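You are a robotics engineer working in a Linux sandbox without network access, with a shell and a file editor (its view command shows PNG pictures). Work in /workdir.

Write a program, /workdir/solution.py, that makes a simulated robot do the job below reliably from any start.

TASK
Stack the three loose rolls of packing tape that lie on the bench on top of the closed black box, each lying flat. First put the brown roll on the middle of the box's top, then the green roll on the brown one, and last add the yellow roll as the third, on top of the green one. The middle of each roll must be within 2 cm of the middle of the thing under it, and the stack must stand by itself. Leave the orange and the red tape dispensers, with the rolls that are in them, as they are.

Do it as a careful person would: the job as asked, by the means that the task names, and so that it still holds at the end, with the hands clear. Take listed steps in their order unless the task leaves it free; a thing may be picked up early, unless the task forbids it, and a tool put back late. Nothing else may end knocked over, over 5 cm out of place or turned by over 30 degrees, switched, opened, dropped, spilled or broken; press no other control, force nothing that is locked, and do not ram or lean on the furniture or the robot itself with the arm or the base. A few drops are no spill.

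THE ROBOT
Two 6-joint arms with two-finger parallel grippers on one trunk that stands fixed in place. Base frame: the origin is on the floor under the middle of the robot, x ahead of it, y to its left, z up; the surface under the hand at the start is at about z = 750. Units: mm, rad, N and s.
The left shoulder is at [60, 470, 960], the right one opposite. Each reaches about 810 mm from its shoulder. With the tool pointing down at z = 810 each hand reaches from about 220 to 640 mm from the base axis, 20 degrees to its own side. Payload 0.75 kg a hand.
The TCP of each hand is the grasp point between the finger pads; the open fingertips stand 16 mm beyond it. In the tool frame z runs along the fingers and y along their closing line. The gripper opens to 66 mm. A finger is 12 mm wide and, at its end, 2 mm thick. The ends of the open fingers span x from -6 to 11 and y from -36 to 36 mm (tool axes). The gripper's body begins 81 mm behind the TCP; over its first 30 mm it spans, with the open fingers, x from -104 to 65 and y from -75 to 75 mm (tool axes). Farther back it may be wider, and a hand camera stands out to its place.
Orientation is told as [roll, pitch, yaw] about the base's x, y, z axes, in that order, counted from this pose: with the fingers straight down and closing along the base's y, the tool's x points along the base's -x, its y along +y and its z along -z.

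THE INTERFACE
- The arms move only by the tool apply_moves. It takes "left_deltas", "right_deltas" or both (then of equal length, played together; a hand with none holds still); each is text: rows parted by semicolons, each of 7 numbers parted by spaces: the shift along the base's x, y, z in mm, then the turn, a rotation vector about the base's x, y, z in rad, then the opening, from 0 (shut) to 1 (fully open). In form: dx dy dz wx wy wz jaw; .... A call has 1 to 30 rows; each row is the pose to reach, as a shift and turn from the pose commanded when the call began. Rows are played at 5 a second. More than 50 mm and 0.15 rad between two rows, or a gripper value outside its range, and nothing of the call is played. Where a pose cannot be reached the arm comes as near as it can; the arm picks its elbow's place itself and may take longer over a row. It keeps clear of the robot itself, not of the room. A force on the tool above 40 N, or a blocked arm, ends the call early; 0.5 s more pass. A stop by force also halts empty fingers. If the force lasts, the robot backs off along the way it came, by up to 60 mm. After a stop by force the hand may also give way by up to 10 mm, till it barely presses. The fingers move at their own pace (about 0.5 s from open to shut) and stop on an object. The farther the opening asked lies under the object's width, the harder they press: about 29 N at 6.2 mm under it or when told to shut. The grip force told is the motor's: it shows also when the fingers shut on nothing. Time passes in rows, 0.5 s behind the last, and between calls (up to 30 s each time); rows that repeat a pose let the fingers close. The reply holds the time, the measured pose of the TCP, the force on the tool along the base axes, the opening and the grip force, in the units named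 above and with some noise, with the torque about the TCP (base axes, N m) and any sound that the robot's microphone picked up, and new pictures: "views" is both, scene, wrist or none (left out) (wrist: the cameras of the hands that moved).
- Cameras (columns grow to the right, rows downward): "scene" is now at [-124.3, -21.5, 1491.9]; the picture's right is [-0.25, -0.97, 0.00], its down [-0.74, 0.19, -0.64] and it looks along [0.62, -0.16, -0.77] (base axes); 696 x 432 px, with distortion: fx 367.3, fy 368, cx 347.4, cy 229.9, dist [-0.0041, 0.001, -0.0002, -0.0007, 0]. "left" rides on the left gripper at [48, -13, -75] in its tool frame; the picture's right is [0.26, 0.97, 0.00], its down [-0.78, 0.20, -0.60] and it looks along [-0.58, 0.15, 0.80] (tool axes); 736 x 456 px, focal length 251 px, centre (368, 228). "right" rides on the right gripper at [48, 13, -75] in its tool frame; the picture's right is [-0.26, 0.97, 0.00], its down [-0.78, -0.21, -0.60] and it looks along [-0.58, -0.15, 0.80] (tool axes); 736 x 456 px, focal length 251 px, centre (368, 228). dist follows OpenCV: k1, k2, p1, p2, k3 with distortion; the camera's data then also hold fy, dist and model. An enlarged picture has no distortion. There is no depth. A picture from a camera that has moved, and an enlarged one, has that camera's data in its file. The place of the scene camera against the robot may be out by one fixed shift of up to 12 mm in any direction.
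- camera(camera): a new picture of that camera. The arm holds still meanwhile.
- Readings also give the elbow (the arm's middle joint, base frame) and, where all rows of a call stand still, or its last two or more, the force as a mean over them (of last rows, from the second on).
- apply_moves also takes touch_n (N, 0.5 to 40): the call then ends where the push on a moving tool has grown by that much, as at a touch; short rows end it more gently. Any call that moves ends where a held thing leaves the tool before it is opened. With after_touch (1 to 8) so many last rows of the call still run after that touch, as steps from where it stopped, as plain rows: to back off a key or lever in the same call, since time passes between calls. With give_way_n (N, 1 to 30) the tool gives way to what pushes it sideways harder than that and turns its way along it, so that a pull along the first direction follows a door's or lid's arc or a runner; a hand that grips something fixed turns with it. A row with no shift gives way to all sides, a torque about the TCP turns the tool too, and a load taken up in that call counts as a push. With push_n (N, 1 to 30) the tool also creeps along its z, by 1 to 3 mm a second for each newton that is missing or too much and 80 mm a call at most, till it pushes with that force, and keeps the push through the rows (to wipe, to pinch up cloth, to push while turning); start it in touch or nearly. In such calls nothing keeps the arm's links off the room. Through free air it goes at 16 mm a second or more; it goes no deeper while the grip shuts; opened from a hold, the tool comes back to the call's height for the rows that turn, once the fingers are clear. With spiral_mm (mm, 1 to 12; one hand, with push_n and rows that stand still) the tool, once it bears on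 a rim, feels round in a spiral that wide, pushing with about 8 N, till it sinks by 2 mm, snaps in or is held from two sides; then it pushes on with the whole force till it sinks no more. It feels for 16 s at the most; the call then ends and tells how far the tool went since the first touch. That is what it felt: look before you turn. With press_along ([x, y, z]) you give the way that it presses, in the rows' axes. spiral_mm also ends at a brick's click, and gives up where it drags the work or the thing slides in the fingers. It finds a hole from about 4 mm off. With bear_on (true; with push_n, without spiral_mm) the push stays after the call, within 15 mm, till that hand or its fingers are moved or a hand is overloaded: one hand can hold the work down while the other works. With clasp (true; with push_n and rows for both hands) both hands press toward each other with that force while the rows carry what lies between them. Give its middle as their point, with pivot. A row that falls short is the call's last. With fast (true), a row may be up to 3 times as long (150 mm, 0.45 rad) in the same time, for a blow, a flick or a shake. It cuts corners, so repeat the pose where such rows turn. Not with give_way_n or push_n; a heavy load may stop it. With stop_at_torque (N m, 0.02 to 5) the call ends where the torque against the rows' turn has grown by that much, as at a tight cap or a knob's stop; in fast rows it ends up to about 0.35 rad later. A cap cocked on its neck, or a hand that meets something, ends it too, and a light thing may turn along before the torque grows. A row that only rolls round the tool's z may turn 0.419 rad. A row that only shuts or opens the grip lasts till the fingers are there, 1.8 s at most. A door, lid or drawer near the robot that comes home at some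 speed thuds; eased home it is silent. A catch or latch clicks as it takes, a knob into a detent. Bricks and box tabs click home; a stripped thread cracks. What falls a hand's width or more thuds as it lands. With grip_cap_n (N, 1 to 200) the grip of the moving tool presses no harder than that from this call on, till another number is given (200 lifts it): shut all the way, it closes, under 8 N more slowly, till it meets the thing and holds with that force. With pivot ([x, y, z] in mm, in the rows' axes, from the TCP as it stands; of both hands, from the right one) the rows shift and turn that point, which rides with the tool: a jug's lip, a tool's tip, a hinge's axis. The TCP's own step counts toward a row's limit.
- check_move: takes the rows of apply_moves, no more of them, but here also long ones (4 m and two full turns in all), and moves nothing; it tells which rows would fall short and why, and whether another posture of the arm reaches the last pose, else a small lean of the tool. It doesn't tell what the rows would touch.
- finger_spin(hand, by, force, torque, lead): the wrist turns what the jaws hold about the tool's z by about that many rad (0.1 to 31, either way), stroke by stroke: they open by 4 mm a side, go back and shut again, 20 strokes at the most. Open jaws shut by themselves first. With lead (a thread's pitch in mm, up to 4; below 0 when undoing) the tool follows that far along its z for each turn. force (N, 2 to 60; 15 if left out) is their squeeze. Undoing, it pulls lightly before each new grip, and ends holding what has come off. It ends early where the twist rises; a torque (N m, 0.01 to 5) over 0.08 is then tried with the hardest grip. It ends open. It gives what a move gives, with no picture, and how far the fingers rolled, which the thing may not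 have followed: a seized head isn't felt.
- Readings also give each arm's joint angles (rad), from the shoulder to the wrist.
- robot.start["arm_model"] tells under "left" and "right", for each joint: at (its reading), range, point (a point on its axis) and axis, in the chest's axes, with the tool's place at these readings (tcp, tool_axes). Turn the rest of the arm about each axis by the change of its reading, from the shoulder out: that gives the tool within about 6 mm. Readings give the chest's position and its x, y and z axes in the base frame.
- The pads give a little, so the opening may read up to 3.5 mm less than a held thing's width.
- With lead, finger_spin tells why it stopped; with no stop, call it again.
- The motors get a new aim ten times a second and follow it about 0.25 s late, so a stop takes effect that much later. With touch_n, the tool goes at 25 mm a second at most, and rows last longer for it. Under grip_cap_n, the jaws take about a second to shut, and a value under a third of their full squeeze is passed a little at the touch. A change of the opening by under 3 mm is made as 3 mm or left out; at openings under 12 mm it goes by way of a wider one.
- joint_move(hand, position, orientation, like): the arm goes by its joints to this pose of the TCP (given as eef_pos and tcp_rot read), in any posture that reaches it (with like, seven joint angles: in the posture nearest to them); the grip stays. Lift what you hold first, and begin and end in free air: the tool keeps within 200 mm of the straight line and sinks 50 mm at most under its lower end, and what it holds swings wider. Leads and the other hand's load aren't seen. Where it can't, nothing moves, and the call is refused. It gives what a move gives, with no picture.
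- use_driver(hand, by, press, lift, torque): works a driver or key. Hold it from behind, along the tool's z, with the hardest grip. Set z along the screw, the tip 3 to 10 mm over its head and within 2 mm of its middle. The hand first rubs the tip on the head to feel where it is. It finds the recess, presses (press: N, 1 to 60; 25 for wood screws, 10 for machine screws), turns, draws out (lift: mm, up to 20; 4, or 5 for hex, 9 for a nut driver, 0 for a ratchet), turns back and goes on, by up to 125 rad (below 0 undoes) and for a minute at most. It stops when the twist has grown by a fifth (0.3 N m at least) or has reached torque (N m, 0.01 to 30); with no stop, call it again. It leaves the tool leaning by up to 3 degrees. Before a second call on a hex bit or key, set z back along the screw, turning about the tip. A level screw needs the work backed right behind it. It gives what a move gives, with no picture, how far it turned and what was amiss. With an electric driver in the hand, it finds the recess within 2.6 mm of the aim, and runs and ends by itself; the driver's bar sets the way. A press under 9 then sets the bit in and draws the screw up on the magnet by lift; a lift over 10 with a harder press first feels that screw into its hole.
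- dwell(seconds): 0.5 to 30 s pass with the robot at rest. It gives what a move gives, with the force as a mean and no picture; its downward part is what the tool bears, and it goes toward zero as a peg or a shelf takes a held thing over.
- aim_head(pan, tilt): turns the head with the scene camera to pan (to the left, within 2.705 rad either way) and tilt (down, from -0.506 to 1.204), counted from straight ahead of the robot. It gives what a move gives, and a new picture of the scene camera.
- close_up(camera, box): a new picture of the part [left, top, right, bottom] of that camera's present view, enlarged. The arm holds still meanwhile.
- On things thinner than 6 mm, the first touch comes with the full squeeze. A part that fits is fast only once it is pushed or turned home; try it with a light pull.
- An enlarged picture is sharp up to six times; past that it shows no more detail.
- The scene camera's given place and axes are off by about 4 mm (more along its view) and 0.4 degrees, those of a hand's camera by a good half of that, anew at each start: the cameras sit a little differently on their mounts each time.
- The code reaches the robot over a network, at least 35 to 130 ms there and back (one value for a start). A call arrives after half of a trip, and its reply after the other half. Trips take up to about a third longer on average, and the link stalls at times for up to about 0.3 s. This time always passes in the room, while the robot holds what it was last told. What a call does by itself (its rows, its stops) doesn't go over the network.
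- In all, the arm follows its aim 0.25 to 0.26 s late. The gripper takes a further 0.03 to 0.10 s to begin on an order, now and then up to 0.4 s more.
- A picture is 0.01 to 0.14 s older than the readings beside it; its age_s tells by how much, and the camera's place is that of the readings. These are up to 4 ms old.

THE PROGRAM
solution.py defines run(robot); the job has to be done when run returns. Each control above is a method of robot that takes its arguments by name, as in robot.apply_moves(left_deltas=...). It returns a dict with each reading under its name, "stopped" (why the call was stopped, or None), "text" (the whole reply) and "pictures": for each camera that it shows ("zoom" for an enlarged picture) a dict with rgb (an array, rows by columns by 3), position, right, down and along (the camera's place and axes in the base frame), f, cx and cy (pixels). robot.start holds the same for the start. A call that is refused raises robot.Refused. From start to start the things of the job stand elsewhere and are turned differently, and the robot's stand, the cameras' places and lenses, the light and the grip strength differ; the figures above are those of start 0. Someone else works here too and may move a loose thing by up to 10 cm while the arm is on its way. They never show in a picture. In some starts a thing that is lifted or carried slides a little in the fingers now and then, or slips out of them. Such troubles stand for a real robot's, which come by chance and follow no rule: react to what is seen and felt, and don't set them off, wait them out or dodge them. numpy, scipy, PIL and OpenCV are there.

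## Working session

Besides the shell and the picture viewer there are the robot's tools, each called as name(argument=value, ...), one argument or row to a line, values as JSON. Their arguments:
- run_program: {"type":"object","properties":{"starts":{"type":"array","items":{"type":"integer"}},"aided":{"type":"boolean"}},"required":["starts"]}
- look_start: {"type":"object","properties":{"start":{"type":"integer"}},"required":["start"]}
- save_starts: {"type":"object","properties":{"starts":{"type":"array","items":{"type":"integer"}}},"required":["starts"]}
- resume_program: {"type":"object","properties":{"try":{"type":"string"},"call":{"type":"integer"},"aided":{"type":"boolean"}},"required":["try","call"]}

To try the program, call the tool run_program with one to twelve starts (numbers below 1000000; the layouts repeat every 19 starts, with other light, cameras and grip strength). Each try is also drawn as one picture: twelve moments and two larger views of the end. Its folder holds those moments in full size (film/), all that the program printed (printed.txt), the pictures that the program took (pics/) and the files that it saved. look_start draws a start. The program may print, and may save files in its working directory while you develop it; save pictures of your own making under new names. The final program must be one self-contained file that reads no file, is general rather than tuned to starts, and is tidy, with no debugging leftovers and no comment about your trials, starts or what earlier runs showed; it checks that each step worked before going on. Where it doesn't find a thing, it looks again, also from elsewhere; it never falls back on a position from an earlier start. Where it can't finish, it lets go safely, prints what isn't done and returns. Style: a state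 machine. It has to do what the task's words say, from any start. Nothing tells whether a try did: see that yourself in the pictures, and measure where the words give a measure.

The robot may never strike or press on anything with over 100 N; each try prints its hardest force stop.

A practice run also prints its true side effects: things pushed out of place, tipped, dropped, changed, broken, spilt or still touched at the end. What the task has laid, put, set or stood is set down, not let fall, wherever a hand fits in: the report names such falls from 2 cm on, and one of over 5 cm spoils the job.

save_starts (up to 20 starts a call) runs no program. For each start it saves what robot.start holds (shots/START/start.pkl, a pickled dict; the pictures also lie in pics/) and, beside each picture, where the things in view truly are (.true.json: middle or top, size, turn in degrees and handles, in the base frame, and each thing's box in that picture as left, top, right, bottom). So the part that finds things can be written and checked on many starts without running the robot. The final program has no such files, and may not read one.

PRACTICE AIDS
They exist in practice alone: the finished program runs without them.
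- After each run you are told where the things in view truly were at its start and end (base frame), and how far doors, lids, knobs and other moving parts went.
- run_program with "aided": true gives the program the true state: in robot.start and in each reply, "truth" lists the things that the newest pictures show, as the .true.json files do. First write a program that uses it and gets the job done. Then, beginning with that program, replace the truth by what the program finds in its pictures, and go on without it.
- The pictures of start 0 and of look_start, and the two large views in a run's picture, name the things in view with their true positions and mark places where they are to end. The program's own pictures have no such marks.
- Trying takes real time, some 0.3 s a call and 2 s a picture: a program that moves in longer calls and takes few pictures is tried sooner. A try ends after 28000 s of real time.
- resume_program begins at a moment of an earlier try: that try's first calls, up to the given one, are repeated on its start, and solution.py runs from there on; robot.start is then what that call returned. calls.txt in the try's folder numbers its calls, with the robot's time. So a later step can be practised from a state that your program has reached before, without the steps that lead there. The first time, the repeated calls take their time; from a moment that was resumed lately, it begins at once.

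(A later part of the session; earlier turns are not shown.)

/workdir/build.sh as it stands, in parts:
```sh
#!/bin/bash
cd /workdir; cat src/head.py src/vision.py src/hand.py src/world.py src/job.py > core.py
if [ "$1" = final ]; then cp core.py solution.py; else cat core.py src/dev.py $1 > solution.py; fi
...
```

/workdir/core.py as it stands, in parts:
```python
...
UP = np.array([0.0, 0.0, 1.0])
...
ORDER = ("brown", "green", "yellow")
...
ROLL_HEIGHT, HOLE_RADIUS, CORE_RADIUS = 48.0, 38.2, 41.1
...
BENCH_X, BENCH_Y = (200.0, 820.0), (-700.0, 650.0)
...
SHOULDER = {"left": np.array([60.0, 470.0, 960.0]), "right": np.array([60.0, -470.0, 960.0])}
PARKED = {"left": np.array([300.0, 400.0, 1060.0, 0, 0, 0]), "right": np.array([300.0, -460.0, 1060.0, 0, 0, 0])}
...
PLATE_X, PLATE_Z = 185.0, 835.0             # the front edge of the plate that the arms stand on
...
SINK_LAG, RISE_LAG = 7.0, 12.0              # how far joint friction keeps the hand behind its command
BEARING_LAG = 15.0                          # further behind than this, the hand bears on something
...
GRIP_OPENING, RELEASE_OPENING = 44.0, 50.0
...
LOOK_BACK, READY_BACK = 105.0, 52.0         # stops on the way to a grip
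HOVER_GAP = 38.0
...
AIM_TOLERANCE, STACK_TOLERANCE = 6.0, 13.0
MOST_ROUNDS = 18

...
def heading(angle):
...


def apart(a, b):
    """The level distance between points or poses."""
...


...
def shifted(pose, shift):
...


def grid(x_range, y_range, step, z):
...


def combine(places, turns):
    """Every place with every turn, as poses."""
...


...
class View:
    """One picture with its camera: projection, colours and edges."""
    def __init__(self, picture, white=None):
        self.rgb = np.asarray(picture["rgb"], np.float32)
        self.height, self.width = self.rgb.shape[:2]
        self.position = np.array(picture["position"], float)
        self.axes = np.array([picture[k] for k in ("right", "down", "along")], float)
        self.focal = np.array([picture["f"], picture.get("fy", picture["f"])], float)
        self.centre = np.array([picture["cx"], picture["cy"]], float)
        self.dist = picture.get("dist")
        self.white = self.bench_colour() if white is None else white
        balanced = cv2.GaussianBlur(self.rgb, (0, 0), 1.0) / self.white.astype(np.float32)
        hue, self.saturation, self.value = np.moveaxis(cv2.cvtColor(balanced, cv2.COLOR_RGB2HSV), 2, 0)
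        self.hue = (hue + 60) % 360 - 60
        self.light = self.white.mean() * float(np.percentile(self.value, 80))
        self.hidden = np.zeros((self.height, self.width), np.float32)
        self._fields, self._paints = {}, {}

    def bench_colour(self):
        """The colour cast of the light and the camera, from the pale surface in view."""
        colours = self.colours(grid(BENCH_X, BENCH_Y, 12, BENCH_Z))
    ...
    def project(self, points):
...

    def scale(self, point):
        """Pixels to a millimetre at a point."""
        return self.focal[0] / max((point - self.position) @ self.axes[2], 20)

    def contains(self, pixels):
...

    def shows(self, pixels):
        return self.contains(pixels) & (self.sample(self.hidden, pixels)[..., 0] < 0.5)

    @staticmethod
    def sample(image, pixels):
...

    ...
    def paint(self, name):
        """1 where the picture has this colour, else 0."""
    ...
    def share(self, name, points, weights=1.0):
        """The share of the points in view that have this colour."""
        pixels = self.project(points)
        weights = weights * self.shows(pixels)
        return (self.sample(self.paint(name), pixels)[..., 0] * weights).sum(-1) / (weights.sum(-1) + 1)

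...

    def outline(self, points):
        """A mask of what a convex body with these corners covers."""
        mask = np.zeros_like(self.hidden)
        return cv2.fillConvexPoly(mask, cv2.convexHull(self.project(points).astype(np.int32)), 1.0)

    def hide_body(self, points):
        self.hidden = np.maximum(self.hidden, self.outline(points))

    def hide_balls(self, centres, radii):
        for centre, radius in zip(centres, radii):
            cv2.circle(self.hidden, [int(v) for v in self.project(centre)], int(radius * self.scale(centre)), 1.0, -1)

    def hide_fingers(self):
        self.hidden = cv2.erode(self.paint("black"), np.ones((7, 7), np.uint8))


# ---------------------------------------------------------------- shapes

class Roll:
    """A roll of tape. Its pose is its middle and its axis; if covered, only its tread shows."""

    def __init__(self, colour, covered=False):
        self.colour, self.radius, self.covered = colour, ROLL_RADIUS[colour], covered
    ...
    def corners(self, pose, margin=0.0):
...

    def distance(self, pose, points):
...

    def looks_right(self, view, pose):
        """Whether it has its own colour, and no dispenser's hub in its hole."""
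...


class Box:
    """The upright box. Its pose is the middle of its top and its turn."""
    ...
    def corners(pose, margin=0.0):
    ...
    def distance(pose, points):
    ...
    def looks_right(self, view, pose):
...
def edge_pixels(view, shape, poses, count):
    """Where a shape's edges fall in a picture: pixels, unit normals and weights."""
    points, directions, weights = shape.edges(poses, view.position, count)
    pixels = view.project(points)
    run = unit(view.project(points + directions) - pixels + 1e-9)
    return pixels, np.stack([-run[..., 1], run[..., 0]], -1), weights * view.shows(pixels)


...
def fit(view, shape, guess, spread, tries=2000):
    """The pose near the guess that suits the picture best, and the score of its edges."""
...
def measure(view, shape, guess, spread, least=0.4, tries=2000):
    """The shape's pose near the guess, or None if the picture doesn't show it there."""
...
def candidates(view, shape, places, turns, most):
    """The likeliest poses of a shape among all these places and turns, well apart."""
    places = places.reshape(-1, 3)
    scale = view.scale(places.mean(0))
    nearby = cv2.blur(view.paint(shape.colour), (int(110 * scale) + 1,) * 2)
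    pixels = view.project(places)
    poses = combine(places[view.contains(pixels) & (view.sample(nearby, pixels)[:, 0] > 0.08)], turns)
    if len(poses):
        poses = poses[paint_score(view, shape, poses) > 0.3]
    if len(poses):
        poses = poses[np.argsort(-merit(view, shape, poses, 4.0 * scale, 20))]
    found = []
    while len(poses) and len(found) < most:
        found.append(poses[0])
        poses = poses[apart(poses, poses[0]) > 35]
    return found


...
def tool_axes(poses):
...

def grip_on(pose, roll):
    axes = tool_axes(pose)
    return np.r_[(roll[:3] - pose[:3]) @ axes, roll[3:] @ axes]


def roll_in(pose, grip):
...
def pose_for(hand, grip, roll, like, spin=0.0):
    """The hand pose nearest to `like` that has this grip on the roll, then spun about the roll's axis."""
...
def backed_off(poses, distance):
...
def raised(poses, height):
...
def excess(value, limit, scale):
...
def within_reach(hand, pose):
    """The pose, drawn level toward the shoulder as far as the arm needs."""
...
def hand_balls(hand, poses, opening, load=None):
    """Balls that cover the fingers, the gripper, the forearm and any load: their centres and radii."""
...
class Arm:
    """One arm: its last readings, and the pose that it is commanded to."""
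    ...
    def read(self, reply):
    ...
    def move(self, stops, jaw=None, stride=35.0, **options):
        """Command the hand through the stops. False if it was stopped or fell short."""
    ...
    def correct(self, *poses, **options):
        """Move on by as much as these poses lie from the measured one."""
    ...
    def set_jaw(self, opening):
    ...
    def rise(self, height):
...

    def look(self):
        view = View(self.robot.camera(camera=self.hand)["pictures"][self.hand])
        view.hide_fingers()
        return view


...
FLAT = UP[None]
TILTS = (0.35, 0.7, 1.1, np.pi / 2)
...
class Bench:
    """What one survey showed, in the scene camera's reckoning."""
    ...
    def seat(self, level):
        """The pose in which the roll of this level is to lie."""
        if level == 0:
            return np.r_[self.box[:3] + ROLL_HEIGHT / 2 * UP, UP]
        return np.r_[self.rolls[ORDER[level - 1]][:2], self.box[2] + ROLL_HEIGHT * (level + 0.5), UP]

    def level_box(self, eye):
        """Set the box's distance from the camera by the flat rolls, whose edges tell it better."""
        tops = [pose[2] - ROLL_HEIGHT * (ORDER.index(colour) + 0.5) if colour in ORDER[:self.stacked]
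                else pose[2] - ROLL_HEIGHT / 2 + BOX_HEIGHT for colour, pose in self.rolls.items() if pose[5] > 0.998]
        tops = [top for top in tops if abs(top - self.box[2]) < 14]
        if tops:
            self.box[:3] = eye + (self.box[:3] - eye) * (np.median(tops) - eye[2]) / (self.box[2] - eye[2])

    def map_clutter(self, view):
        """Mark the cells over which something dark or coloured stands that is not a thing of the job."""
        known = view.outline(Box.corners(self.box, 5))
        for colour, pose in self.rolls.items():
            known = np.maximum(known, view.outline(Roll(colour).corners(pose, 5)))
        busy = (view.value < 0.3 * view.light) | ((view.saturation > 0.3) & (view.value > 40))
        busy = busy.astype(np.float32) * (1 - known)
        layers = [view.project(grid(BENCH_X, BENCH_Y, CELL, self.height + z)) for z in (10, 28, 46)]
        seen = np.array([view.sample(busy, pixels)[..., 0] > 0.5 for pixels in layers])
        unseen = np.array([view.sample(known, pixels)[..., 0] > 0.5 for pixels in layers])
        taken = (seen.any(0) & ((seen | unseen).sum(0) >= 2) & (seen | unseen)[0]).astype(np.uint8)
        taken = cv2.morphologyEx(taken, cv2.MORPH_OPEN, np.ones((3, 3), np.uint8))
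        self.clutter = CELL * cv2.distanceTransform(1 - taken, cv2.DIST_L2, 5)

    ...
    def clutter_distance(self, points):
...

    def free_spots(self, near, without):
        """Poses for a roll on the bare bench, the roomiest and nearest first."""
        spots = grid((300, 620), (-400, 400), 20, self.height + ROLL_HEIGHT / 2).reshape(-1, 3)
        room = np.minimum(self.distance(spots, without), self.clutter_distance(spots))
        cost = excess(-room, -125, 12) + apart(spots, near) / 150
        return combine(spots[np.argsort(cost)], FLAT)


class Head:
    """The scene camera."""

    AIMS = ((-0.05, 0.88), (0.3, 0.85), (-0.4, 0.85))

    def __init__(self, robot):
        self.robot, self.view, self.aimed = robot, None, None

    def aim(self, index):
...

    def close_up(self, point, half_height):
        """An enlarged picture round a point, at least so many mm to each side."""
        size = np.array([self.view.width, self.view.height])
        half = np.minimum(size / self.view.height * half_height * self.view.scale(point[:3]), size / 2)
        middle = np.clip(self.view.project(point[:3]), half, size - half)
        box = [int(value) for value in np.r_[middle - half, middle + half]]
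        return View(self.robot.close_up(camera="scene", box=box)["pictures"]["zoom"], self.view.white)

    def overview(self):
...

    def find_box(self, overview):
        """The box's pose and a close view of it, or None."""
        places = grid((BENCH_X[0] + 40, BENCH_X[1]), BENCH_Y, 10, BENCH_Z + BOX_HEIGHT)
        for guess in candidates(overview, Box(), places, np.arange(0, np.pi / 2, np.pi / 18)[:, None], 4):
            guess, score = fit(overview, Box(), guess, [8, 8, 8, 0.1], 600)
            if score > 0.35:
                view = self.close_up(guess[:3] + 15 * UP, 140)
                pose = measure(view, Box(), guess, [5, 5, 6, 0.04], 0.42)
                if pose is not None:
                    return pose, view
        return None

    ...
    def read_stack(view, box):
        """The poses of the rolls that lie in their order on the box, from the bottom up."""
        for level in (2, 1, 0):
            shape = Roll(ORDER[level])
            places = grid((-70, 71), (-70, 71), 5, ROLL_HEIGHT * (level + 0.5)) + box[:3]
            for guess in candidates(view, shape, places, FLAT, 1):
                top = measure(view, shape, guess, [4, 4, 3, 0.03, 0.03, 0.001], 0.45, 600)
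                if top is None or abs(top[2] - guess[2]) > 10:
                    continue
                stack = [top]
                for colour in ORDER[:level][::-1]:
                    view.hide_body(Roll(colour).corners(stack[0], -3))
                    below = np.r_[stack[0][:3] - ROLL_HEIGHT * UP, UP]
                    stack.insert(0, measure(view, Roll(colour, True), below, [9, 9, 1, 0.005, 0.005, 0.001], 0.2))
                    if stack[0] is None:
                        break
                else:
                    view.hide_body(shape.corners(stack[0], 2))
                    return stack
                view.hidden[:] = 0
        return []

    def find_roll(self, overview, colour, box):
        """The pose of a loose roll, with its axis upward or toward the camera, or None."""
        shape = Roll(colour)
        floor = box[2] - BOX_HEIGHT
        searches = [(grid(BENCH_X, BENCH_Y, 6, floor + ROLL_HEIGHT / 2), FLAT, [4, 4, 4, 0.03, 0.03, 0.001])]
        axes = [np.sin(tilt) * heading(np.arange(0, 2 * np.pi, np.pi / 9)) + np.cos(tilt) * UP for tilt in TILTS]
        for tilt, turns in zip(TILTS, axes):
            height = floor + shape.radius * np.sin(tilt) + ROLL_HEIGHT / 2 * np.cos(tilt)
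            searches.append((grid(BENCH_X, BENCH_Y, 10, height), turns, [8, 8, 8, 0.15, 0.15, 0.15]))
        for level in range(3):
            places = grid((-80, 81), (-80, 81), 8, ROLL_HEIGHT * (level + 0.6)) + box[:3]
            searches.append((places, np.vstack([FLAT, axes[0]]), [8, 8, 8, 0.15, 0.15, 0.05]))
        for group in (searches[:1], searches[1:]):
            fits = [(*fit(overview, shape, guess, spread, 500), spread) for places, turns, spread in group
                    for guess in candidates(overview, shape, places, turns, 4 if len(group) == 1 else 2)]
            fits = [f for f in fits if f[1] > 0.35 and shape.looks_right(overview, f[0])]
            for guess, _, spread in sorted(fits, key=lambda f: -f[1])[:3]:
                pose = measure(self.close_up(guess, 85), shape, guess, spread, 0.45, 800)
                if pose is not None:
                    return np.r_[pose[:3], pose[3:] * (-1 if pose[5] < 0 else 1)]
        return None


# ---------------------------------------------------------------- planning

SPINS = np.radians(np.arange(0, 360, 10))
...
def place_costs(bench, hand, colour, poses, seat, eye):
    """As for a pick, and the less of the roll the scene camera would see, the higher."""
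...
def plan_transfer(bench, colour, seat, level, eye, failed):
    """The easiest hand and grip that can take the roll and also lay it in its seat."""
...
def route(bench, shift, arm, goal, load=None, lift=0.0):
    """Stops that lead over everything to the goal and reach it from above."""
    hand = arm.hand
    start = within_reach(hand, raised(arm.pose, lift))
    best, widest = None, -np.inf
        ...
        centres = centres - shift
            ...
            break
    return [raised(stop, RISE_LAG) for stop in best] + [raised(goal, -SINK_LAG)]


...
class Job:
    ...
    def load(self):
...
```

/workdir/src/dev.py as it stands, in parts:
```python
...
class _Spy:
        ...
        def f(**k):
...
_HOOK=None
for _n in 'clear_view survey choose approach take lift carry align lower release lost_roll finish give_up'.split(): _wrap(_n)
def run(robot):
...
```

View /workdir/pics/c.png

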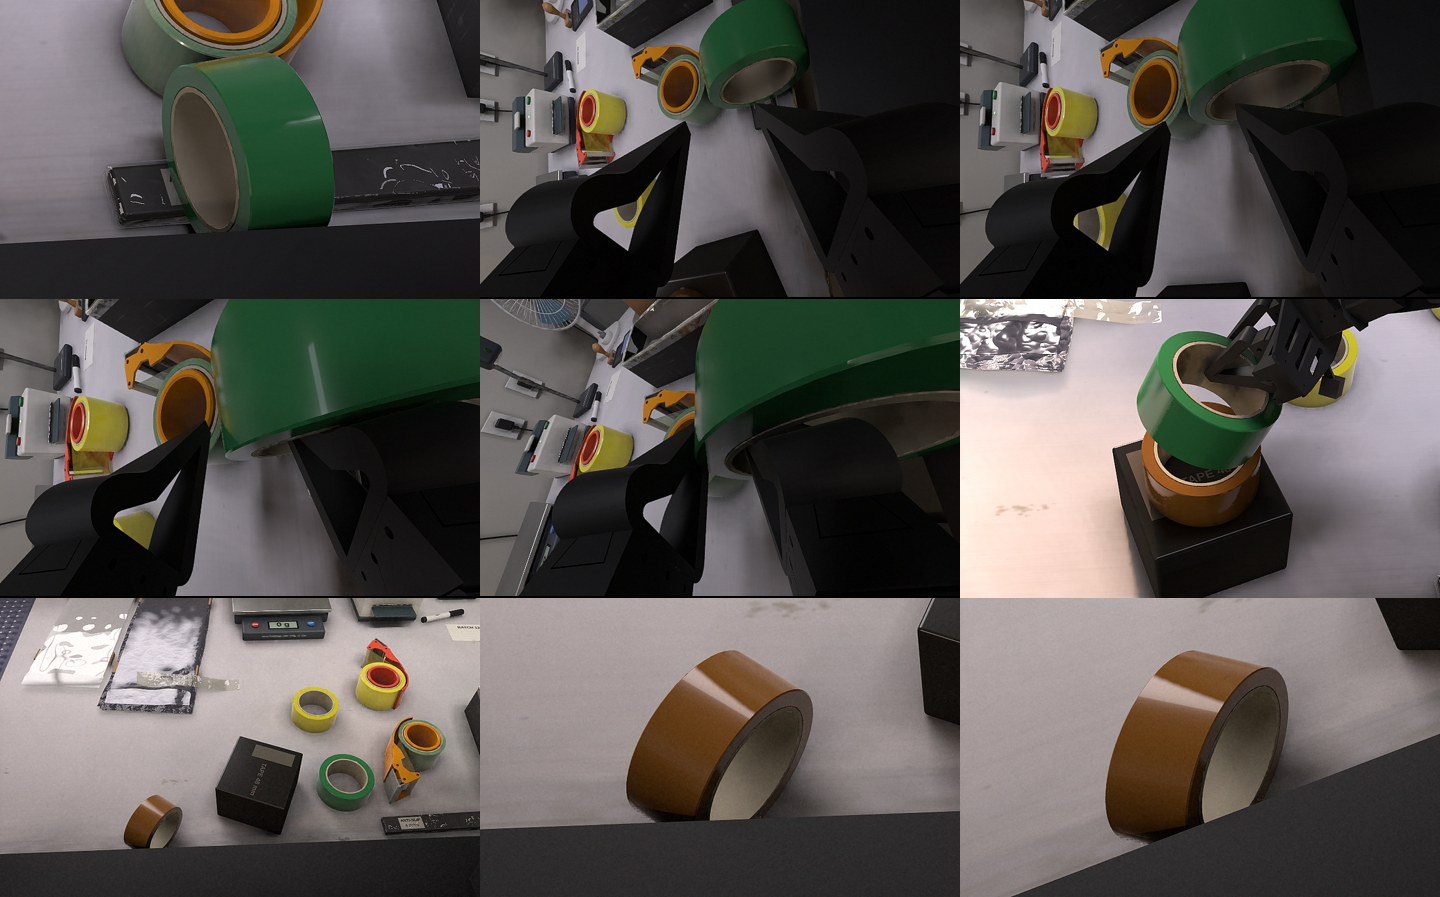

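```bash
cd /workdir && cat > scores.py <<'E'
import sys,re,numpy as np,collections
S=collections.defaultdict(list)
for d in sys.argv[1:]:
    st=''
    for l in open(d+'/notes.txt'):
        if l and l[0]!=' ': st=l.split()[0]
        m=re.search(r'see (\w+)(\*?) (\w+) \[(.*?)\] \[(.*?)\] d(\d+) s(-?[\d.]+) (.*)',l)
        if m: S[(st,m[3],'box' if m[1]=='black' else 'roll'+m[2])].append((float(m[7]),int(m[6])))
for k,v in sorted(S.items()):
    v=np.array(v); s=np.sort(v[:,0]); print(k,len(v),'low',s[:5],'lowest>.3',s[s>0.3][:3],'med',np.median(s),'dmax',np.sort(v[:,1])[-3:])
E
python3 scores.py runs/006_* runs/007_* runs/008_* runs/009_*
python3 - <<'E'
import pickle,numpy as np,cv2
from core import *
# where the plate's front edge falls in the overview
for d in ('008_start1012','008_start7018','008_start90020','008_start55016'):
    s,L=pickle.load(open(f'runs/{d}/log.pkl','rb'))
    v=View([r for n,st,k,r in L if n=='aim_head'][0]['pictures']['scene'])
    out=[]
    for y in (-250,-100,50,200):
        xs=np.arange(120,260.); P=np.c_[xs,0*xs+y,0*xs+835]; val=v.sample(v.value,v.project(P))[:,0]; out.append(xs[np.argmax(np.diff(val)[:100])])
    print(d,out)
E
```

```text
('ALIGN', 'cam', 'roll') 93 low [0.41 0.42 0.45 0.47 0.5 ] lowest>.3 [0.41 0.42 0.45] med 0.59 dmax [6. 6. 7.]
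('ALIGN', 'scn', 'box') 31 low [0.57 0.65 0.66 0.67 0.67] lowest>.3 [0.57 0.65 0.66] med 0.73 dmax [1. 2. 2.]
('ALIGN', 'scn', 'roll') 149 low [0.43 0.54 0.62 0.63 0.64] lowest>.3 [0.43 0.54 0.62] med 0.72 dmax [10. 12. 14.]
('ALIGN', 'scn', 'roll*') 61 low [0.56 0.57 0.58 0.59 0.59] lowest>.3 [0.56 0.57 0.58] med 0.65 dmax [1. 1. 1.]
('APPROACH', 'cam', 'roll') 206 low [0.53 0.54 0.56 0.57 0.57] lowest>.3 [0.53 0.54 0.56] med 0.68 dmax [25. 26. 26.]
('LIFT', 'cam', 'roll') 93 low [0.32 0.42 0.44 0.44 0.44] lowest>.3 [0.32 0.42 0.44] med 0.54 dmax [11. 13. 14.]
('LOWER', 'scn', 'box') 14 low [0.63 0.64 0.65 0.66 0.68] lowest>.3 [0.63 0.64 0.65] med 0.7 dmax [2. 2. 2.]
('LOWER', 'scn', 'roll') 154 low [0.41 0.45 0.61 0.64 0.65] lowest>.3 [0.41 0.45 0.61] med 0.72 dmax [ 6.  6. 14.]
('LOWER', 'scn', 'roll*') 28 low [0.53 0.58 0.58 0.59 0.59] lowest>.3 [0.53 0.58 0.58] med 0.635 dmax [1. 1. 1.]
('SURVEY', 'scn', 'box') 123 low [0.51 0.52 0.52 0.52 0.53] lowest>.3 [0.51 0.52 0.52] med 0.61 dmax [6. 7. 7.]
('SURVEY', 'scn', 'roll') 351 low [0.16 0.17 0.17 0.18 0.18] lowest>.3 [0.57 0.59 0.61] med 0.74 dmax [14. 14. 14.]
('SURVEY', 'scn', 'roll*') 91 low [0.45 0.45 0.52 0.52 0.55] lowest>.3 [0.45 0.45 0.52] med 0.6 dmax [ 6.  6. 20.]
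('TAKE', 'cam', 'roll') 98 low [0.46 0.47 0.48 0.49 0.49] lowest>.3 [0.46 0.47 0.48] med 0.565 dmax [6. 6. 6.]
008_start1012 [np.float64(185.0), np.float64(200.0), np.float64(184.0), np.float64(182.0)]
008_start7018 [np.float64(204.0), np.float64(188.0), np.float64(189.0), np.float64(188.0)]
008_start90020 [np.float64(185.0), np.float64(166.0), np.float64(165.0), np.float64(165.0)]
008_start55016 [np.float64(218.0), np.float64(177.0), np.float64(178.0), np.float64(176.0)]
```

```bash
cd /workdir && cp -r src src_v1 && python3 - <<'E'
p='src/vision.py'; s=open(p).read()
def rep(a,b,n=1):
    global s
    assert s.count(a)>=1,a
    s=s.replace(a,b)
rep("        self.hidden = np.zeros((self.height, self.width), np.float32)\n        self._fields, self._paints = {}, {}\n",
    "        self._fields, self._paints = {}, {}\n        self.clear_to = None    # for each pixel, the depth beyond which things are hidden\n        self.show_all()\n")
rep('''    def scale(self, point):
        """Pixels to a millimetre at a point."""
        return self.focal[0] / max((point - self.position) @ self.axes[2], 20)
''','''    def depth(self, points):
        return (points - self.position) @ self.axes[2]

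    def scale(self, point):
        """Pixels to a millimetre at a point."""
        return self.focal[0] / max(self.depth(point), 20)
''')
rep('''    def shows(self, pixels):
        return self.contains(pixels) & (self.sample(self.hidden, pixels)[..., 0] < 0.5)
''','''    def shows(self, points, pixels):
        return self.contains(pixels) & (self.depth(points) < self.sample(self.clear_to, pixels)[..., 0])
''')
rep("weights * self.shows(pixels)","weights * self.shows(points, pixels)")
rep("weights * view.shows(pixels)","weights * view.shows(points, pixels)")
a=s.index("    def outline(self, points):"); b=s.index("# ---------------------------------------------------------------- shapes")
s=s[:a]+'''    def outline(self, points):
        """A mask of what a convex body with these corners covers."""
        mask = np.zeros((self.height, self.width), np.uint8)
        return cv2.fillConvexPoly(mask, cv2.convexHull(self.project(points).astype(np.int32)), 1) > 0

    def show_all(self):
        self.clear_to = np.full((self.height, self.width), 5000, np.float32)

    def hide_body(self, points, beyond=0.0):
        """Leave out of all fits what lies within the body's outline and beyond this depth."""
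        mask = self.outline(points)
        self.clear_to[mask] = np.minimum(self.clear_to[mask], beyond)

    def hide_balls(self, centres, radii):
        for centre, radius in zip(centres, radii):
            cv2.circle(self.clear_to, [int(v) for v in self.project(centre)], int(radius * self.scale(centre)), 0, -1)

    def hide_fingers(self):
        self.clear_to[cv2.erode(self.paint("black"), np.ones((7, 7), np.uint8)) > 0] = 0


'''+s[b:]
rep('''    places = places.reshape(-1, 3)
    scale = view.scale(places.mean(0))
    nearby = cv2.blur(view.paint(shape.colour), (int(110 * scale) + 1,) * 2)
    pixels = view.project(places)
    poses = combine(places[view.contains(pixels) & (view.sample(nearby, pixels)[:, 0] > 0.08)], turns)
''','''    places = places[view.contains(view.project(places))]
    if not len(places):
        return []
    scale = view.scale(places.mean(0))
    nearby = cv2.blur(view.paint(shape.colour), (int(110 * scale) + 1,) * 2)
    poses = combine(places[view.sample(nearby, view.project(places))[:, 0] > 0.08], turns)
''')
open(p,'w').write(s)

p='src/world.py'; s=open(p).read()
rep('''            known = np.maximum(known, view.outline(Roll(colour).corners(pose, 5)))''','''            known |= view.outline(Roll(colour).corners(pose, 5))''')
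rep('''        busy = busy.astype(np.float32) * (1 - known)
''','''        busy, known = (busy & ~known).astype(np.float32), known.astype(np.float32)
''')
rep("view.hidden[:] = 0","view.show_all()")
rep('''                    view.hide_body(shape.corners(stack[0], 2))
''','')
a=s.index("    def find_roll(self, overview, colour, box):"); b=s.index("# ---------------------------------------------------------------- planning")
s=s[:a].rstrip()+"\n\n\n"+s[b:]
rep('''    def level_box(self, eye):''','''    def masked(self, view):
        """The view, without what the box and the stack hide in it."""
        view.hide_body(Box.corners(self.box), view.depth(self.box[:3]) + 25)
        for colour in ORDER[:self.stacked]:
            view.hide_body(Roll(colour).corners(self.rolls[colour]), view.depth(self.rolls[colour][:3]) + 40)
        return view

    def find_roll(self, colour, view, closer, area=(BENCH_X, BENCH_Y)):
        """Look for a loose roll: flat on the bench first, then leaning, on edge or on the box.

        `closer` gives a better view of a likely place. True if the roll was found.
        """
        shape, view = Roll(colour), self.masked(view)
        flat = [(grid(*area, 6, self.height + ROLL_HEIGHT / 2), FLAT, [4, 4, 4, 0.03, 0.03, 0.001])]
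        axes = [np.sin(tilt) * heading(np.arange(0, 2 * np.pi, np.pi / 9)) + np.cos(tilt) * UP for tilt in TILTS]
        odd = [(grid(*area, 10, self.height + shape.radius * np.sin(tilt) + ROLL_HEIGHT / 2 * np.cos(tilt)),
                turns, [8, 8, 10, 0.15, 0.15, 0.15]) for tilt, turns in zip(TILTS, axes)]
        odd += [(grid((-80, 81), (-80, 81), 8, ROLL_HEIGHT * (level + 0.7)) + self.box[:3],
                 np.vstack([FLAT, axes[0], axes[-1]]), [8, 8, 12, 0.15, 0.15, 0.15]) for level in range(3)]
        for searches, most in ((flat, 4), (odd, 2)):
            fits = [(*fit(view, shape, guess, spread, 500), spread) for places, turns, spread in searches
                    for guess in candidates(view, shape, places, turns, most)]
            fits = [f for f in fits if f[1] > 0.35 and shape.looks_right(view, f[0])]
            for guess, _, spread in sorted(fits, key=lambda f: -f[1])[:3]:
                pose = measure(self.masked(closer(guess)), shape, guess, spread, 0.47, 800)
                if pose is not None:
                    self.rolls[colour] = np.r_[pose[:3], pose[3:] * (-1 if pose[5] < 0 else 1)]
                    return True
        return False

    def level_box(self, eye):''')
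rep('''    def close_up(self, point, half_height):''','''    def close_up(self, point, half_height=85):''')
rep('''        return View(self.robot.close_up(camera="scene", box=box)["pictures"]["zoom"], self.view.white)
''','''        view = View(self.robot.close_up(camera="scene", box=box)["pictures"]["zoom"], self.view.white)
        view.hide_body(np.array([[x, y, PLATE_Z] for x in (0, PLATE_X + 5) for y in (-550, 550)]), 0)
        return view
''')
rep('''                view.show_all()
''','''                view.clear_to = unmasked.copy()
''')
rep('''        for level in (2, 1, 0):
''','''        unmasked = view.clear_to.copy()
        for level in (2, 1, 0):
''')
rep("    return [raised(stop, RISE_LAG) for stop in best]","    return [raised(stop, max(RISE_LAG, -arm.lag)) for stop in best]")
open(p,'w').write(s)

p='src/vision.py'; s=open(p).read()
rep("        self._fields, self._paints = {}, {}\n        self.clear_to = None    # for each pixel, the depth beyond which things are hidden\n        self.show_all()\n",
    "        self.clear_to = np.full(self.value.shape, 5000, np.float32)     # the depth to which each pixel sees\n        self._fields, self._paints = {}, {}\n")
rep('''    def show_all(self):
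        self.clear_to = np.full((self.height, self.width), 5000, np.float32)

''','')
open(p,'w').write(s)
p='src/hand.py'; s=open(p).read()
rep('''    def look(self):
        view = View(self.robot.camera(camera=self.hand)["pictures"][self.hand])
        view.hide_fingers()
        return view
''','''    def look(self):
        view = View(self.robot.camera(camera=self.hand)["pictures"][self.hand])
        view.hide_fingers()
        return view
''')
rep('''def grip_on(pose, roll):''','''def tilt_of(roll):
    return np.arccos(min(abs(roll[5]), 1))


def grip_on(pose, roll):''')
open(p,'w').write(s)
E
cat > src/job.py <<'E'
# ---------------------------------------------------------------- the job

class Job:
    """The state machine. Each state does one step, checks it, and returns the next state."""

    def __init__(self, robot):
        self.robot = robot
        self.arms = {hand: Arm(robot, hand) for hand in SHOULDER}
        self.head = Head(robot)
        self.bench = None           # the last survey
        self.plan = None
        self.holding = False
        self.shift = np.zeros(3)    # from the scene camera's reckoning to that of the arms
        self.laid = set()           # the rolls that were last let go resting in their seat
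        self.failed = []            # hand poses at which a grip has failed
        self.setbacks = 0
        self.trouble = None

    def run(self):
        state = self.clear_view
        while state is not None:
            try:
                state = state()
            except self.robot.Refused as refusal:
                state = self.retry(f"the robot refused a call ({refusal})")

    # ---- helpers

    @property
    def arm(self):
        return self.arms[self.plan.hand]

    @property
    def held(self):
        """The pose of the held roll, in the scene camera's reckoning."""
        return shifted(roll_in(self.arm.pose, self.plan.grip), -self.shift)

    @property
    def gap(self):
        """How high the held roll is over its seat."""
        return self.held[2] - self.plan.seat[2]

    def dropped(self):
        return self.holding and self.arm.opening < THINNEST_WALL

    def note(self, trouble, weight=1):
        print(trouble)
        self.trouble = trouble
        self.setbacks += weight

    def retry(self, trouble, weight=1):
        """Note what went wrong, and begin again with a look at the bench."""
        self.note(trouble, weight)
        return self.clear_view if self.setbacks <= MOST_SETBACKS + 6 else self.give_up

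    def travel(self, arm, goal, lift=0.0, **options):
        """Take a hand, and what it holds, over everything to the goal."""
        load = (Roll(self.plan.colour), self.plan.grip) if self.holding and arm is self.arm else None
        return arm.move(route(self.bench, self.shift, arm, goal, load, lift), **options)

    def park(self, arm):
        goal = PARKED[arm.hand]
        if np.linalg.norm((arm.pose - goal)[:3]) < 35:
            return True
        if self.bench is None:
            return arm.move([within_reach(arm.hand, raised(arm.pose, max(goal[2] - arm.pose[2], 0))), goal])
        return self.travel(arm, goal)

    def sight_roll(self, expected, spread, tilt, least=0.38):
        """The roll as the hand's camera sees it, in the arm's reckoning, or None."""
        return measure(self.arm.look(), Roll(self.plan.colour), expected, [spread] * 3 + [tilt] * 3, least, 4000)

    def sight_load(self):
        """Measure by the scene camera how the roll sits in the fingers.

        Gives whether the roll was seen, and the picture with the hand and the roll hidden.
        """
        shape, hand = Roll(self.plan.colour), shifted(self.arm.pose, -self.shift)
        view = self.head.close_up(self.plan.seat[:3] - 25 * UP, 135)
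        view.hide_balls(*hand_balls(self.arm.hand, hand, self.arm.opening))
        roll = measure(view, shape, self.held, [8, 8, 6, 0.06, 0.06, 0.02], 0.55, 3000)
        if roll is None:
            roll = measure(view, shape, self.held, [13, 13, 13, 0.3, 0.3, 0.1], 0.4, 16000)
        if roll is not None:
            self.plan.grip = grip_on(hand, roll)
        view.hide_body(shape.corners(self.held, 2))
        return roll is not None, view

    def seat_is_there(self, view):
        """Whether the thing that is to carry the roll still stands where the survey saw it."""
        if self.plan.level is None:
            return True
        if self.plan.level == 0:
            shape, pose, spread = Box(), self.bench.box, [8, 8, 3, 0.08]
        else:
            below = ORDER[self.plan.level - 1]
            shape, pose, spread = Roll(below, True), self.bench.rolls[below], [6, 6, 1, 0.005, 0.005, 0.005]
        now = measure(view, shape, pose, spread, 0.35, 800)
        return now is not None and apart(now, pose) < 8

    def aim_load(self, gap):
        """The hand pose that makes the held roll lie level, so far over its seat."""
        goal = shifted(self.plan.seat, self.shift + gap * UP)
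        return pose_for(self.arm.hand, self.plan.grip, goal, self.arm.pose)

    def sound_levels(self):
        """How many rolls, from the bottom up, were set down in their order and lie well."""
        bench, level = self.bench, 0
        while (level < bench.stacked and ORDER[level] in self.laid
               and apart(bench.rolls[ORDER[level]], bench.seat(level)) < STACK_TOLERANCE):
            level += 1
        return level

    # ---- states: looking and deciding

    def clear_view(self):
        """Take both hands out of the scene camera's way."""
        for arm in self.arms.values():
            if not self.park(arm) and not self.dropped():
                arm.rise(30)
                return self.retry(f"the {arm.hand} hand was stopped on its way aside")
        return self.lost_roll if self.dropped() else self.survey

    def survey(self):
        """Find the box, the stack on it and the loose rolls; turn the head if something is missing."""
        bench = None
        for aim in range(len(Head.AIMS)):
            self.head.aim(aim)
            overview = self.head.overview()
            if bench is None:
                bench, first_view = self.head.find_stack(overview), overview
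            if bench is not None:
                for colour in ORDER:
                    if colour not in bench.rolls and not (self.holding and colour == self.plan.colour):
                        bench.find_roll(colour, overview, self.head.close_up)
                if len(bench.rolls) + self.holding == len(ORDER):
                    break
        self.head.aim(0)
        if bench is None:
            return self.set_aside if self.holding else self.retry("the black box was not found", 4)
        bench.level_box(first_view.position)
        bench.map_clutter(first_view)
        self.bench = bench
        return self.choose if len(bench.rolls) + self.holding == len(ORDER) or self.holding else self.search

    def search(self):
        """Look behind the box for a missing roll with the hands' cameras, from either side."""
        bench = self.bench
        area = [(middle - 260, middle + 260) for middle in bench.box[:2] + [100, 0]]
        for hand, side in (("right", -1), ("left", 1)):
            missing = [colour for colour in ORDER if colour not in bench.rolls]
            if missing:
                arm = self.arms[hand]
                self.travel(arm, within_reach(hand, np.r_[bench.box[:3] + [50, 170 * side, 200], 0, 0, 0]))
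                view = arm.look()
                seen, score = fit(view, Box(), shifted(bench.box, self.shift), [18, 18, 10, 0.06], 4000)
                view.position -= (seen - bench.box)[:3] if score > 0.3 else self.shift
                for colour in missing:
                    bench.find_roll(colour, view, lambda _: view, area)
                self.park(arm)
        return self.choose

    def choose(self):
        """Decide which roll goes where next."""
        bench, level = self.bench, self.sound_levels()
        if level == len(ORDER):
            return self.finish
        if self.setbacks > MOST_SETBACKS:
            return self.set_aside if self.holding else self.give_up
        colour = ORDER[level]
        in_the_way = bench.in_the_way(level)
        if self.holding:
            if self.plan.colour != colour or in_the_way:
                return self.set_aside
            self.plan.seat, self.plan.level = bench.seat(level), level
            return self.carry
        if colour in self.laid:
            self.laid.discard(colour)
            self.note(f"the {colour} roll no longer lies well in the stack")
        if in_the_way:
            colour, seat, level = in_the_way, bench.free_spot(bench.box, in_the_way), None
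        elif colour in bench.rolls:
            seat = bench.seat(level)
        else:
            return self.retry(f"the {colour} roll was not found", 4)
        self.plan = plan_transfer(bench, colour, seat, level, self.head.view.position, self.failed)
        if self.plan.cost > HOPELESS:
            return self.retry(f"no safe grip on the {colour} roll is within reach", 4)
        print(f"taking the {colour} roll with the {self.plan.hand} hand")
        return self.approach

    # ---- states: taking a roll

    def approach(self):
        """Bring the open fingers over the roll's wall, guided by the hand's camera."""
        arm, plan = self.arm, self.plan
        surveyed = roll_in(plan.pick, plan.grip)
        if not self.travel(arm, backed_off(plan.pick, LOOK_BACK), jaw=GRIP_OPENING):
            self.failed.append(plan.pick)
            return self.retry(f"the hand was stopped on its way to the {plan.colour} roll")
        roll = self.sight_roll(surveyed, 11, 0.05)
        for _ in range(4):
            if roll is None or np.linalg.norm((roll - surveyed)[:3]) > 35:
                return self.retry(f"the {plan.colour} roll is not where it was")
            plan.pick = pose_for(arm.hand, plan.grip, roll, plan.pick)
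            ready = backed_off(plan.pick, READY_BACK)
            off = (ready - arm.pose)[:3] @ tool_axes(ready)
            if np.hypot(*off[:2]) < 7 and off[2] < 12:
                self.shift = (roll - surveyed)[:3]
                return self.take
            arm.correct(backed_off(ready, max(-off[2], 0)), stride=20.0)
            roll = self.sight_roll(roll, 5, 0.03)
        self.failed.append(plan.pick)
        return self.retry(f"the hand did not come to rest over the {plan.colour} roll")

    def take(self):
        """Lower the fingers astride the wall, see that they are, and shut them."""
        arm, plan = self.arm, self.plan
        expected = roll_in(plan.pick, plan.grip)
        for _ in range(3):
            back = min(READY_BACK - 10, np.linalg.norm((plan.pick - arm.pose)[:3]))
            arm.correct(backed_off(plan.pick, back), plan.pick, stride=10.0)
            roll = self.sight_roll(expected, 3, 0.012, 0.3)
            if roll is None:
                break
            plan.pick = pose_for(arm.hand, plan.grip, roll, arm.pose)
            off = (plan.pick - arm.pose)[:3] @ tool_axes(plan.pick)
            if np.hypot(*off[:2]) > 13:
                break
            if off[2] < 6:
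                arm.set_jaw(0)
                if not THINNEST_WALL < arm.opening < THICKEST_WALL:
                    break
                plan.grip = grip_on(arm.pose, roll) - [0, off[1], 0, 0, 0, 0]
                self.holding = True
                self.laid.discard(plan.colour)
                del self.bench.rolls[plan.colour]
                return self.lift
            if arm.lag > BEARING_LAG + 5:
                break
        self.failed.append(plan.pick)
        arm.set_jaw(GRIP_OPENING)
        arm.move([within_reach(arm.hand, raised(backed_off(arm.pose, 60), RISE_LAG))], stride=20.0)
        return self.retry(f"the fingers did not get hold of the {plan.colour} roll")

    def lift(self):
        """Raise the roll off what it lay on."""
        self.arm.rise(25)
        return self.lost_roll if self.dropped() else self.carry

    # ---- states: laying it down

    def set_aside(self):
        """Give the held roll a seat on the bare bench."""
        self.plan.seat, self.plan.level = self.bench.free_spot(self.arm.pose), None
        return self.carry

    def carry(self):
        """Bring the roll to hover over its seat."""
        arm, plan = self.arm, self.plan
        poses = pose_for(arm.hand, plan.grip, plan.seat, arm.pose, SPINS)
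        costs = place_costs(self.bench, arm.hand, plan.colour, poses, plan.seat, self.head.view.position)
        if costs.min() > HOPELESS and plan.level is not None:
            self.note(f"the {plan.colour} roll cannot be stacked in this grip")
            return self.set_aside
        goal = poses[np.argmin(costs + 0.1 * (poses[:, 5] - arm.pose[5]) ** 2)]
        arrived = self.travel(arm, shifted(goal, self.shift * [0.5, 0.5, 1] + HOVER_GAP * UP), 40, stride=28.0)
        if self.dropped():
            return self.lost_roll
        if not arrived:
            arm.rise(30)
            return self.retry(f"the hand was stopped while carrying the {plan.colour} roll")
        return self.align

    def align(self):
        """Centre and level the hovering roll over its seat, by the scene camera."""
        arm, plan = self.arm, self.plan
        for _ in range(4):
            seen, view = self.sight_load()
            if not seen and plan.level is not None:
                self.note(f"the {plan.colour} roll cannot be seen over the stack")
                return self.set_aside
            if tilt_of(self.held) > 0.25 and self.setbacks <= MOST_SETBACKS:
                self.note(f"the {plan.colour} roll has turned in the fingers")
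                return self.carry
            if not self.seat_is_there(view):
                return self.retry(f"the seat of the {plan.colour} roll is not where it was")
            if apart(self.held, plan.seat) < AIM_TOLERANCE and tilt_of(self.held) < 0.06:
                break
            arm.correct(self.aim_load(max(self.gap, 22)), stride=10.0)
            if self.dropped():
                return self.lost_roll
        return self.lower

    def lower(self):
        """Ease the roll down, until it is seen in its seat or the hand bears on it."""
        arm, plan = self.arm, self.plan
        on_bench = plan.level is None
        seen = True
        for _ in range(9):
            if self.gap > 14:
                arm.correct(self.aim_load(7), stride=6.0)
            else:
                arm.correct(self.aim_load(-3) if seen else raised(arm.pose, -8), stride=2.0)
            if self.dropped():
                return self.lost_roll
            seen, view = self.sight_load()
            bears = arm.lag > BEARING_LAG
            if not (seen or on_bench):
                break
            if (seen and self.gap < 2) or (bears and self.gap < (25 if on_bench else 9)):
                if on_bench or (apart(self.held, plan.seat) < STACK_TOLERANCE and self.seat_is_there(view)):
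                    return self.release
                break
            if arm.lag > BEARING_LAG + 5:
                break
        arm.rise(40)
        return self.retry(f"the {plan.colour} roll did not come to rest in its seat")

    def release(self):
        """Open the fingers and draw them straight up out of the roll."""
        self.arm.set_jaw(RELEASE_OPENING)
        self.holding = False
        self.bench.rolls[self.plan.colour] = self.plan.seat
        if self.plan.level is not None:
            self.laid.add(self.plan.colour)
        self.arm.rise(60)
        return self.clear_view

    def lost_roll(self):
        """The roll has left the fingers: get clear of it and let it come to rest."""
        self.holding = False
        self.arm.set_jaw(RELEASE_OPENING)
        self.arm.rise(90)
        self.robot.dwell(seconds=2.0)
        return self.retry(f"the {self.plan.colour} roll slipped out of the fingers")

    # ---- states: the end

    def finish(self):
        offsets = [apart(self.bench.rolls[colour], self.bench.seat(level)) for level, colour in enumerate(ORDER)]
        print("done; off the middle by " + ", ".join(f"{c} {o:.0f} mm" for c, o in zip(ORDER, offsets)))

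    def give_up(self):
        left = ORDER[self.sound_levels():] if self.bench else ORDER
        print(f"not done: {self.trouble}; still to be stacked: {', '.join(left)}")


def run(robot):
    Job(robot).run()
E
python3 - <<'E'
p='/workdir/src/world.py'; s=open(p).read()
def rep(a,b):
    global s
    assert s.count(a)==1,a
    s=s.replace(a,b)
a=s.index("    def free_spots(self"); b=s.index("class Head:")
s=s[:a]+'''    def in_the_way(self, level):
        """The topmost later roll that lies on the box or on the roll of this level, or None."""
        supports = [self.box] + [self.rolls[colour] + [0, 0, 20, 0, 0, 0] for colour in self.rolls if colour == ORDER[level]]
        others = [colour for colour in ORDER[level + 1:] if colour in self.rolls and any(
            apart(self.rolls[colour], below) < 85 and self.rolls[colour][2] > below[2] for below in supports)]
        return max(others, key=lambda colour: self.rolls[colour][2], default=None)

    def free_spot(self, near, without=None):
        """A pose for a roll on the bare bench, roomy and near."""
        spots = grid((300, 560), (-400, 400), 20, self.height + ROLL_HEIGHT / 2).reshape(-1, 3)
        room = np.minimum(self.distance(spots, without), self.clutter_distance(spots))
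        behind_box = (spots[:, 0] > self.box[0]) & (np.abs(spots[:, 1] - self.box[1]) < 150)
        return np.r_[spots[np.argmin(excess(-room, -125, 12) + apart(spots, near) / 150 + 3 * behind_box)], UP]


'''+s[b:]
rep('''    def find_box(self, overview):
        """The box's pose and a close view of it, or None."""''','''    def find_stack(self, overview):
        """A bench with the box and the rolls that are stacked on it, or None."""''')
rep('''                pose = measure(view, Box(), guess, [5, 5, 6, 0.04], 0.42)
                if pose is not None:
                    return pose, view
''','''                box = measure(view, Box(), guess, [5, 5, 6, 0.04], 0.4)
                if box is not None:
                    stack = self.read_stack(view, box)
                    return Bench(box, dict(zip(ORDER, stack)), len(stack))
''')
rep('''        if level == 0:
            return np.r_[self.box[:3] + ROLL_HEIGHT / 2 * UP, UP]
        return np.r_[self.rolls[ORDER[level - 1]][:2], self.box[2] + ROLL_HEIGHT * (level + 0.5), UP]
''','''        below = self.rolls[ORDER[level - 1]] if level else self.box
        return np.r_[below[:2], self.box[2] + ROLL_HEIGHT * (level + 0.5), UP]
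''')
open(p,'w').write(s)
p='/workdir/src/head.py'; s=open(p).read()
rep("MOST_ROUNDS = 18","THINNEST_WALL, THICKEST_WALL = 7.0, 27.0    # the opening of fingers that hold a roll\nHOPELESS = 80.0                             # a cost above which a hand pose is not tried\nMOST_SETBACKS = 14")
open(p,'w').write(s)
p='/workdir/src/dev.py'; s=open(p).read()
rep("'clear_view survey choose","'clear_view survey search set_aside choose")
open(p,'w').write(s)
p='/workdir/src/job.py'; s=open(p).read()
rep("""        bench, level = self.bench, 0
        while (level < bench.stacked and ORDER[level] in self.laid
""","""        bench, level = self.bench, 0
        while (level < bench.stacked and ORDER[level] in self.laid and ORDER[level] in bench.rolls
""")
open(p,'w').write(s)
E
(cat drop.py; echo "SALT=0; HOLD=2") > x.py; ./build.sh x.py; python3 -m pyflakes core.py 2>&1 | head; grep -n "hidden\|free_spots\|find_box" core.py
```

```text
python3.13: No module named pyflakes
936:        Gives whether the roll was seen, and the picture with the hand and the roll hidden.
```

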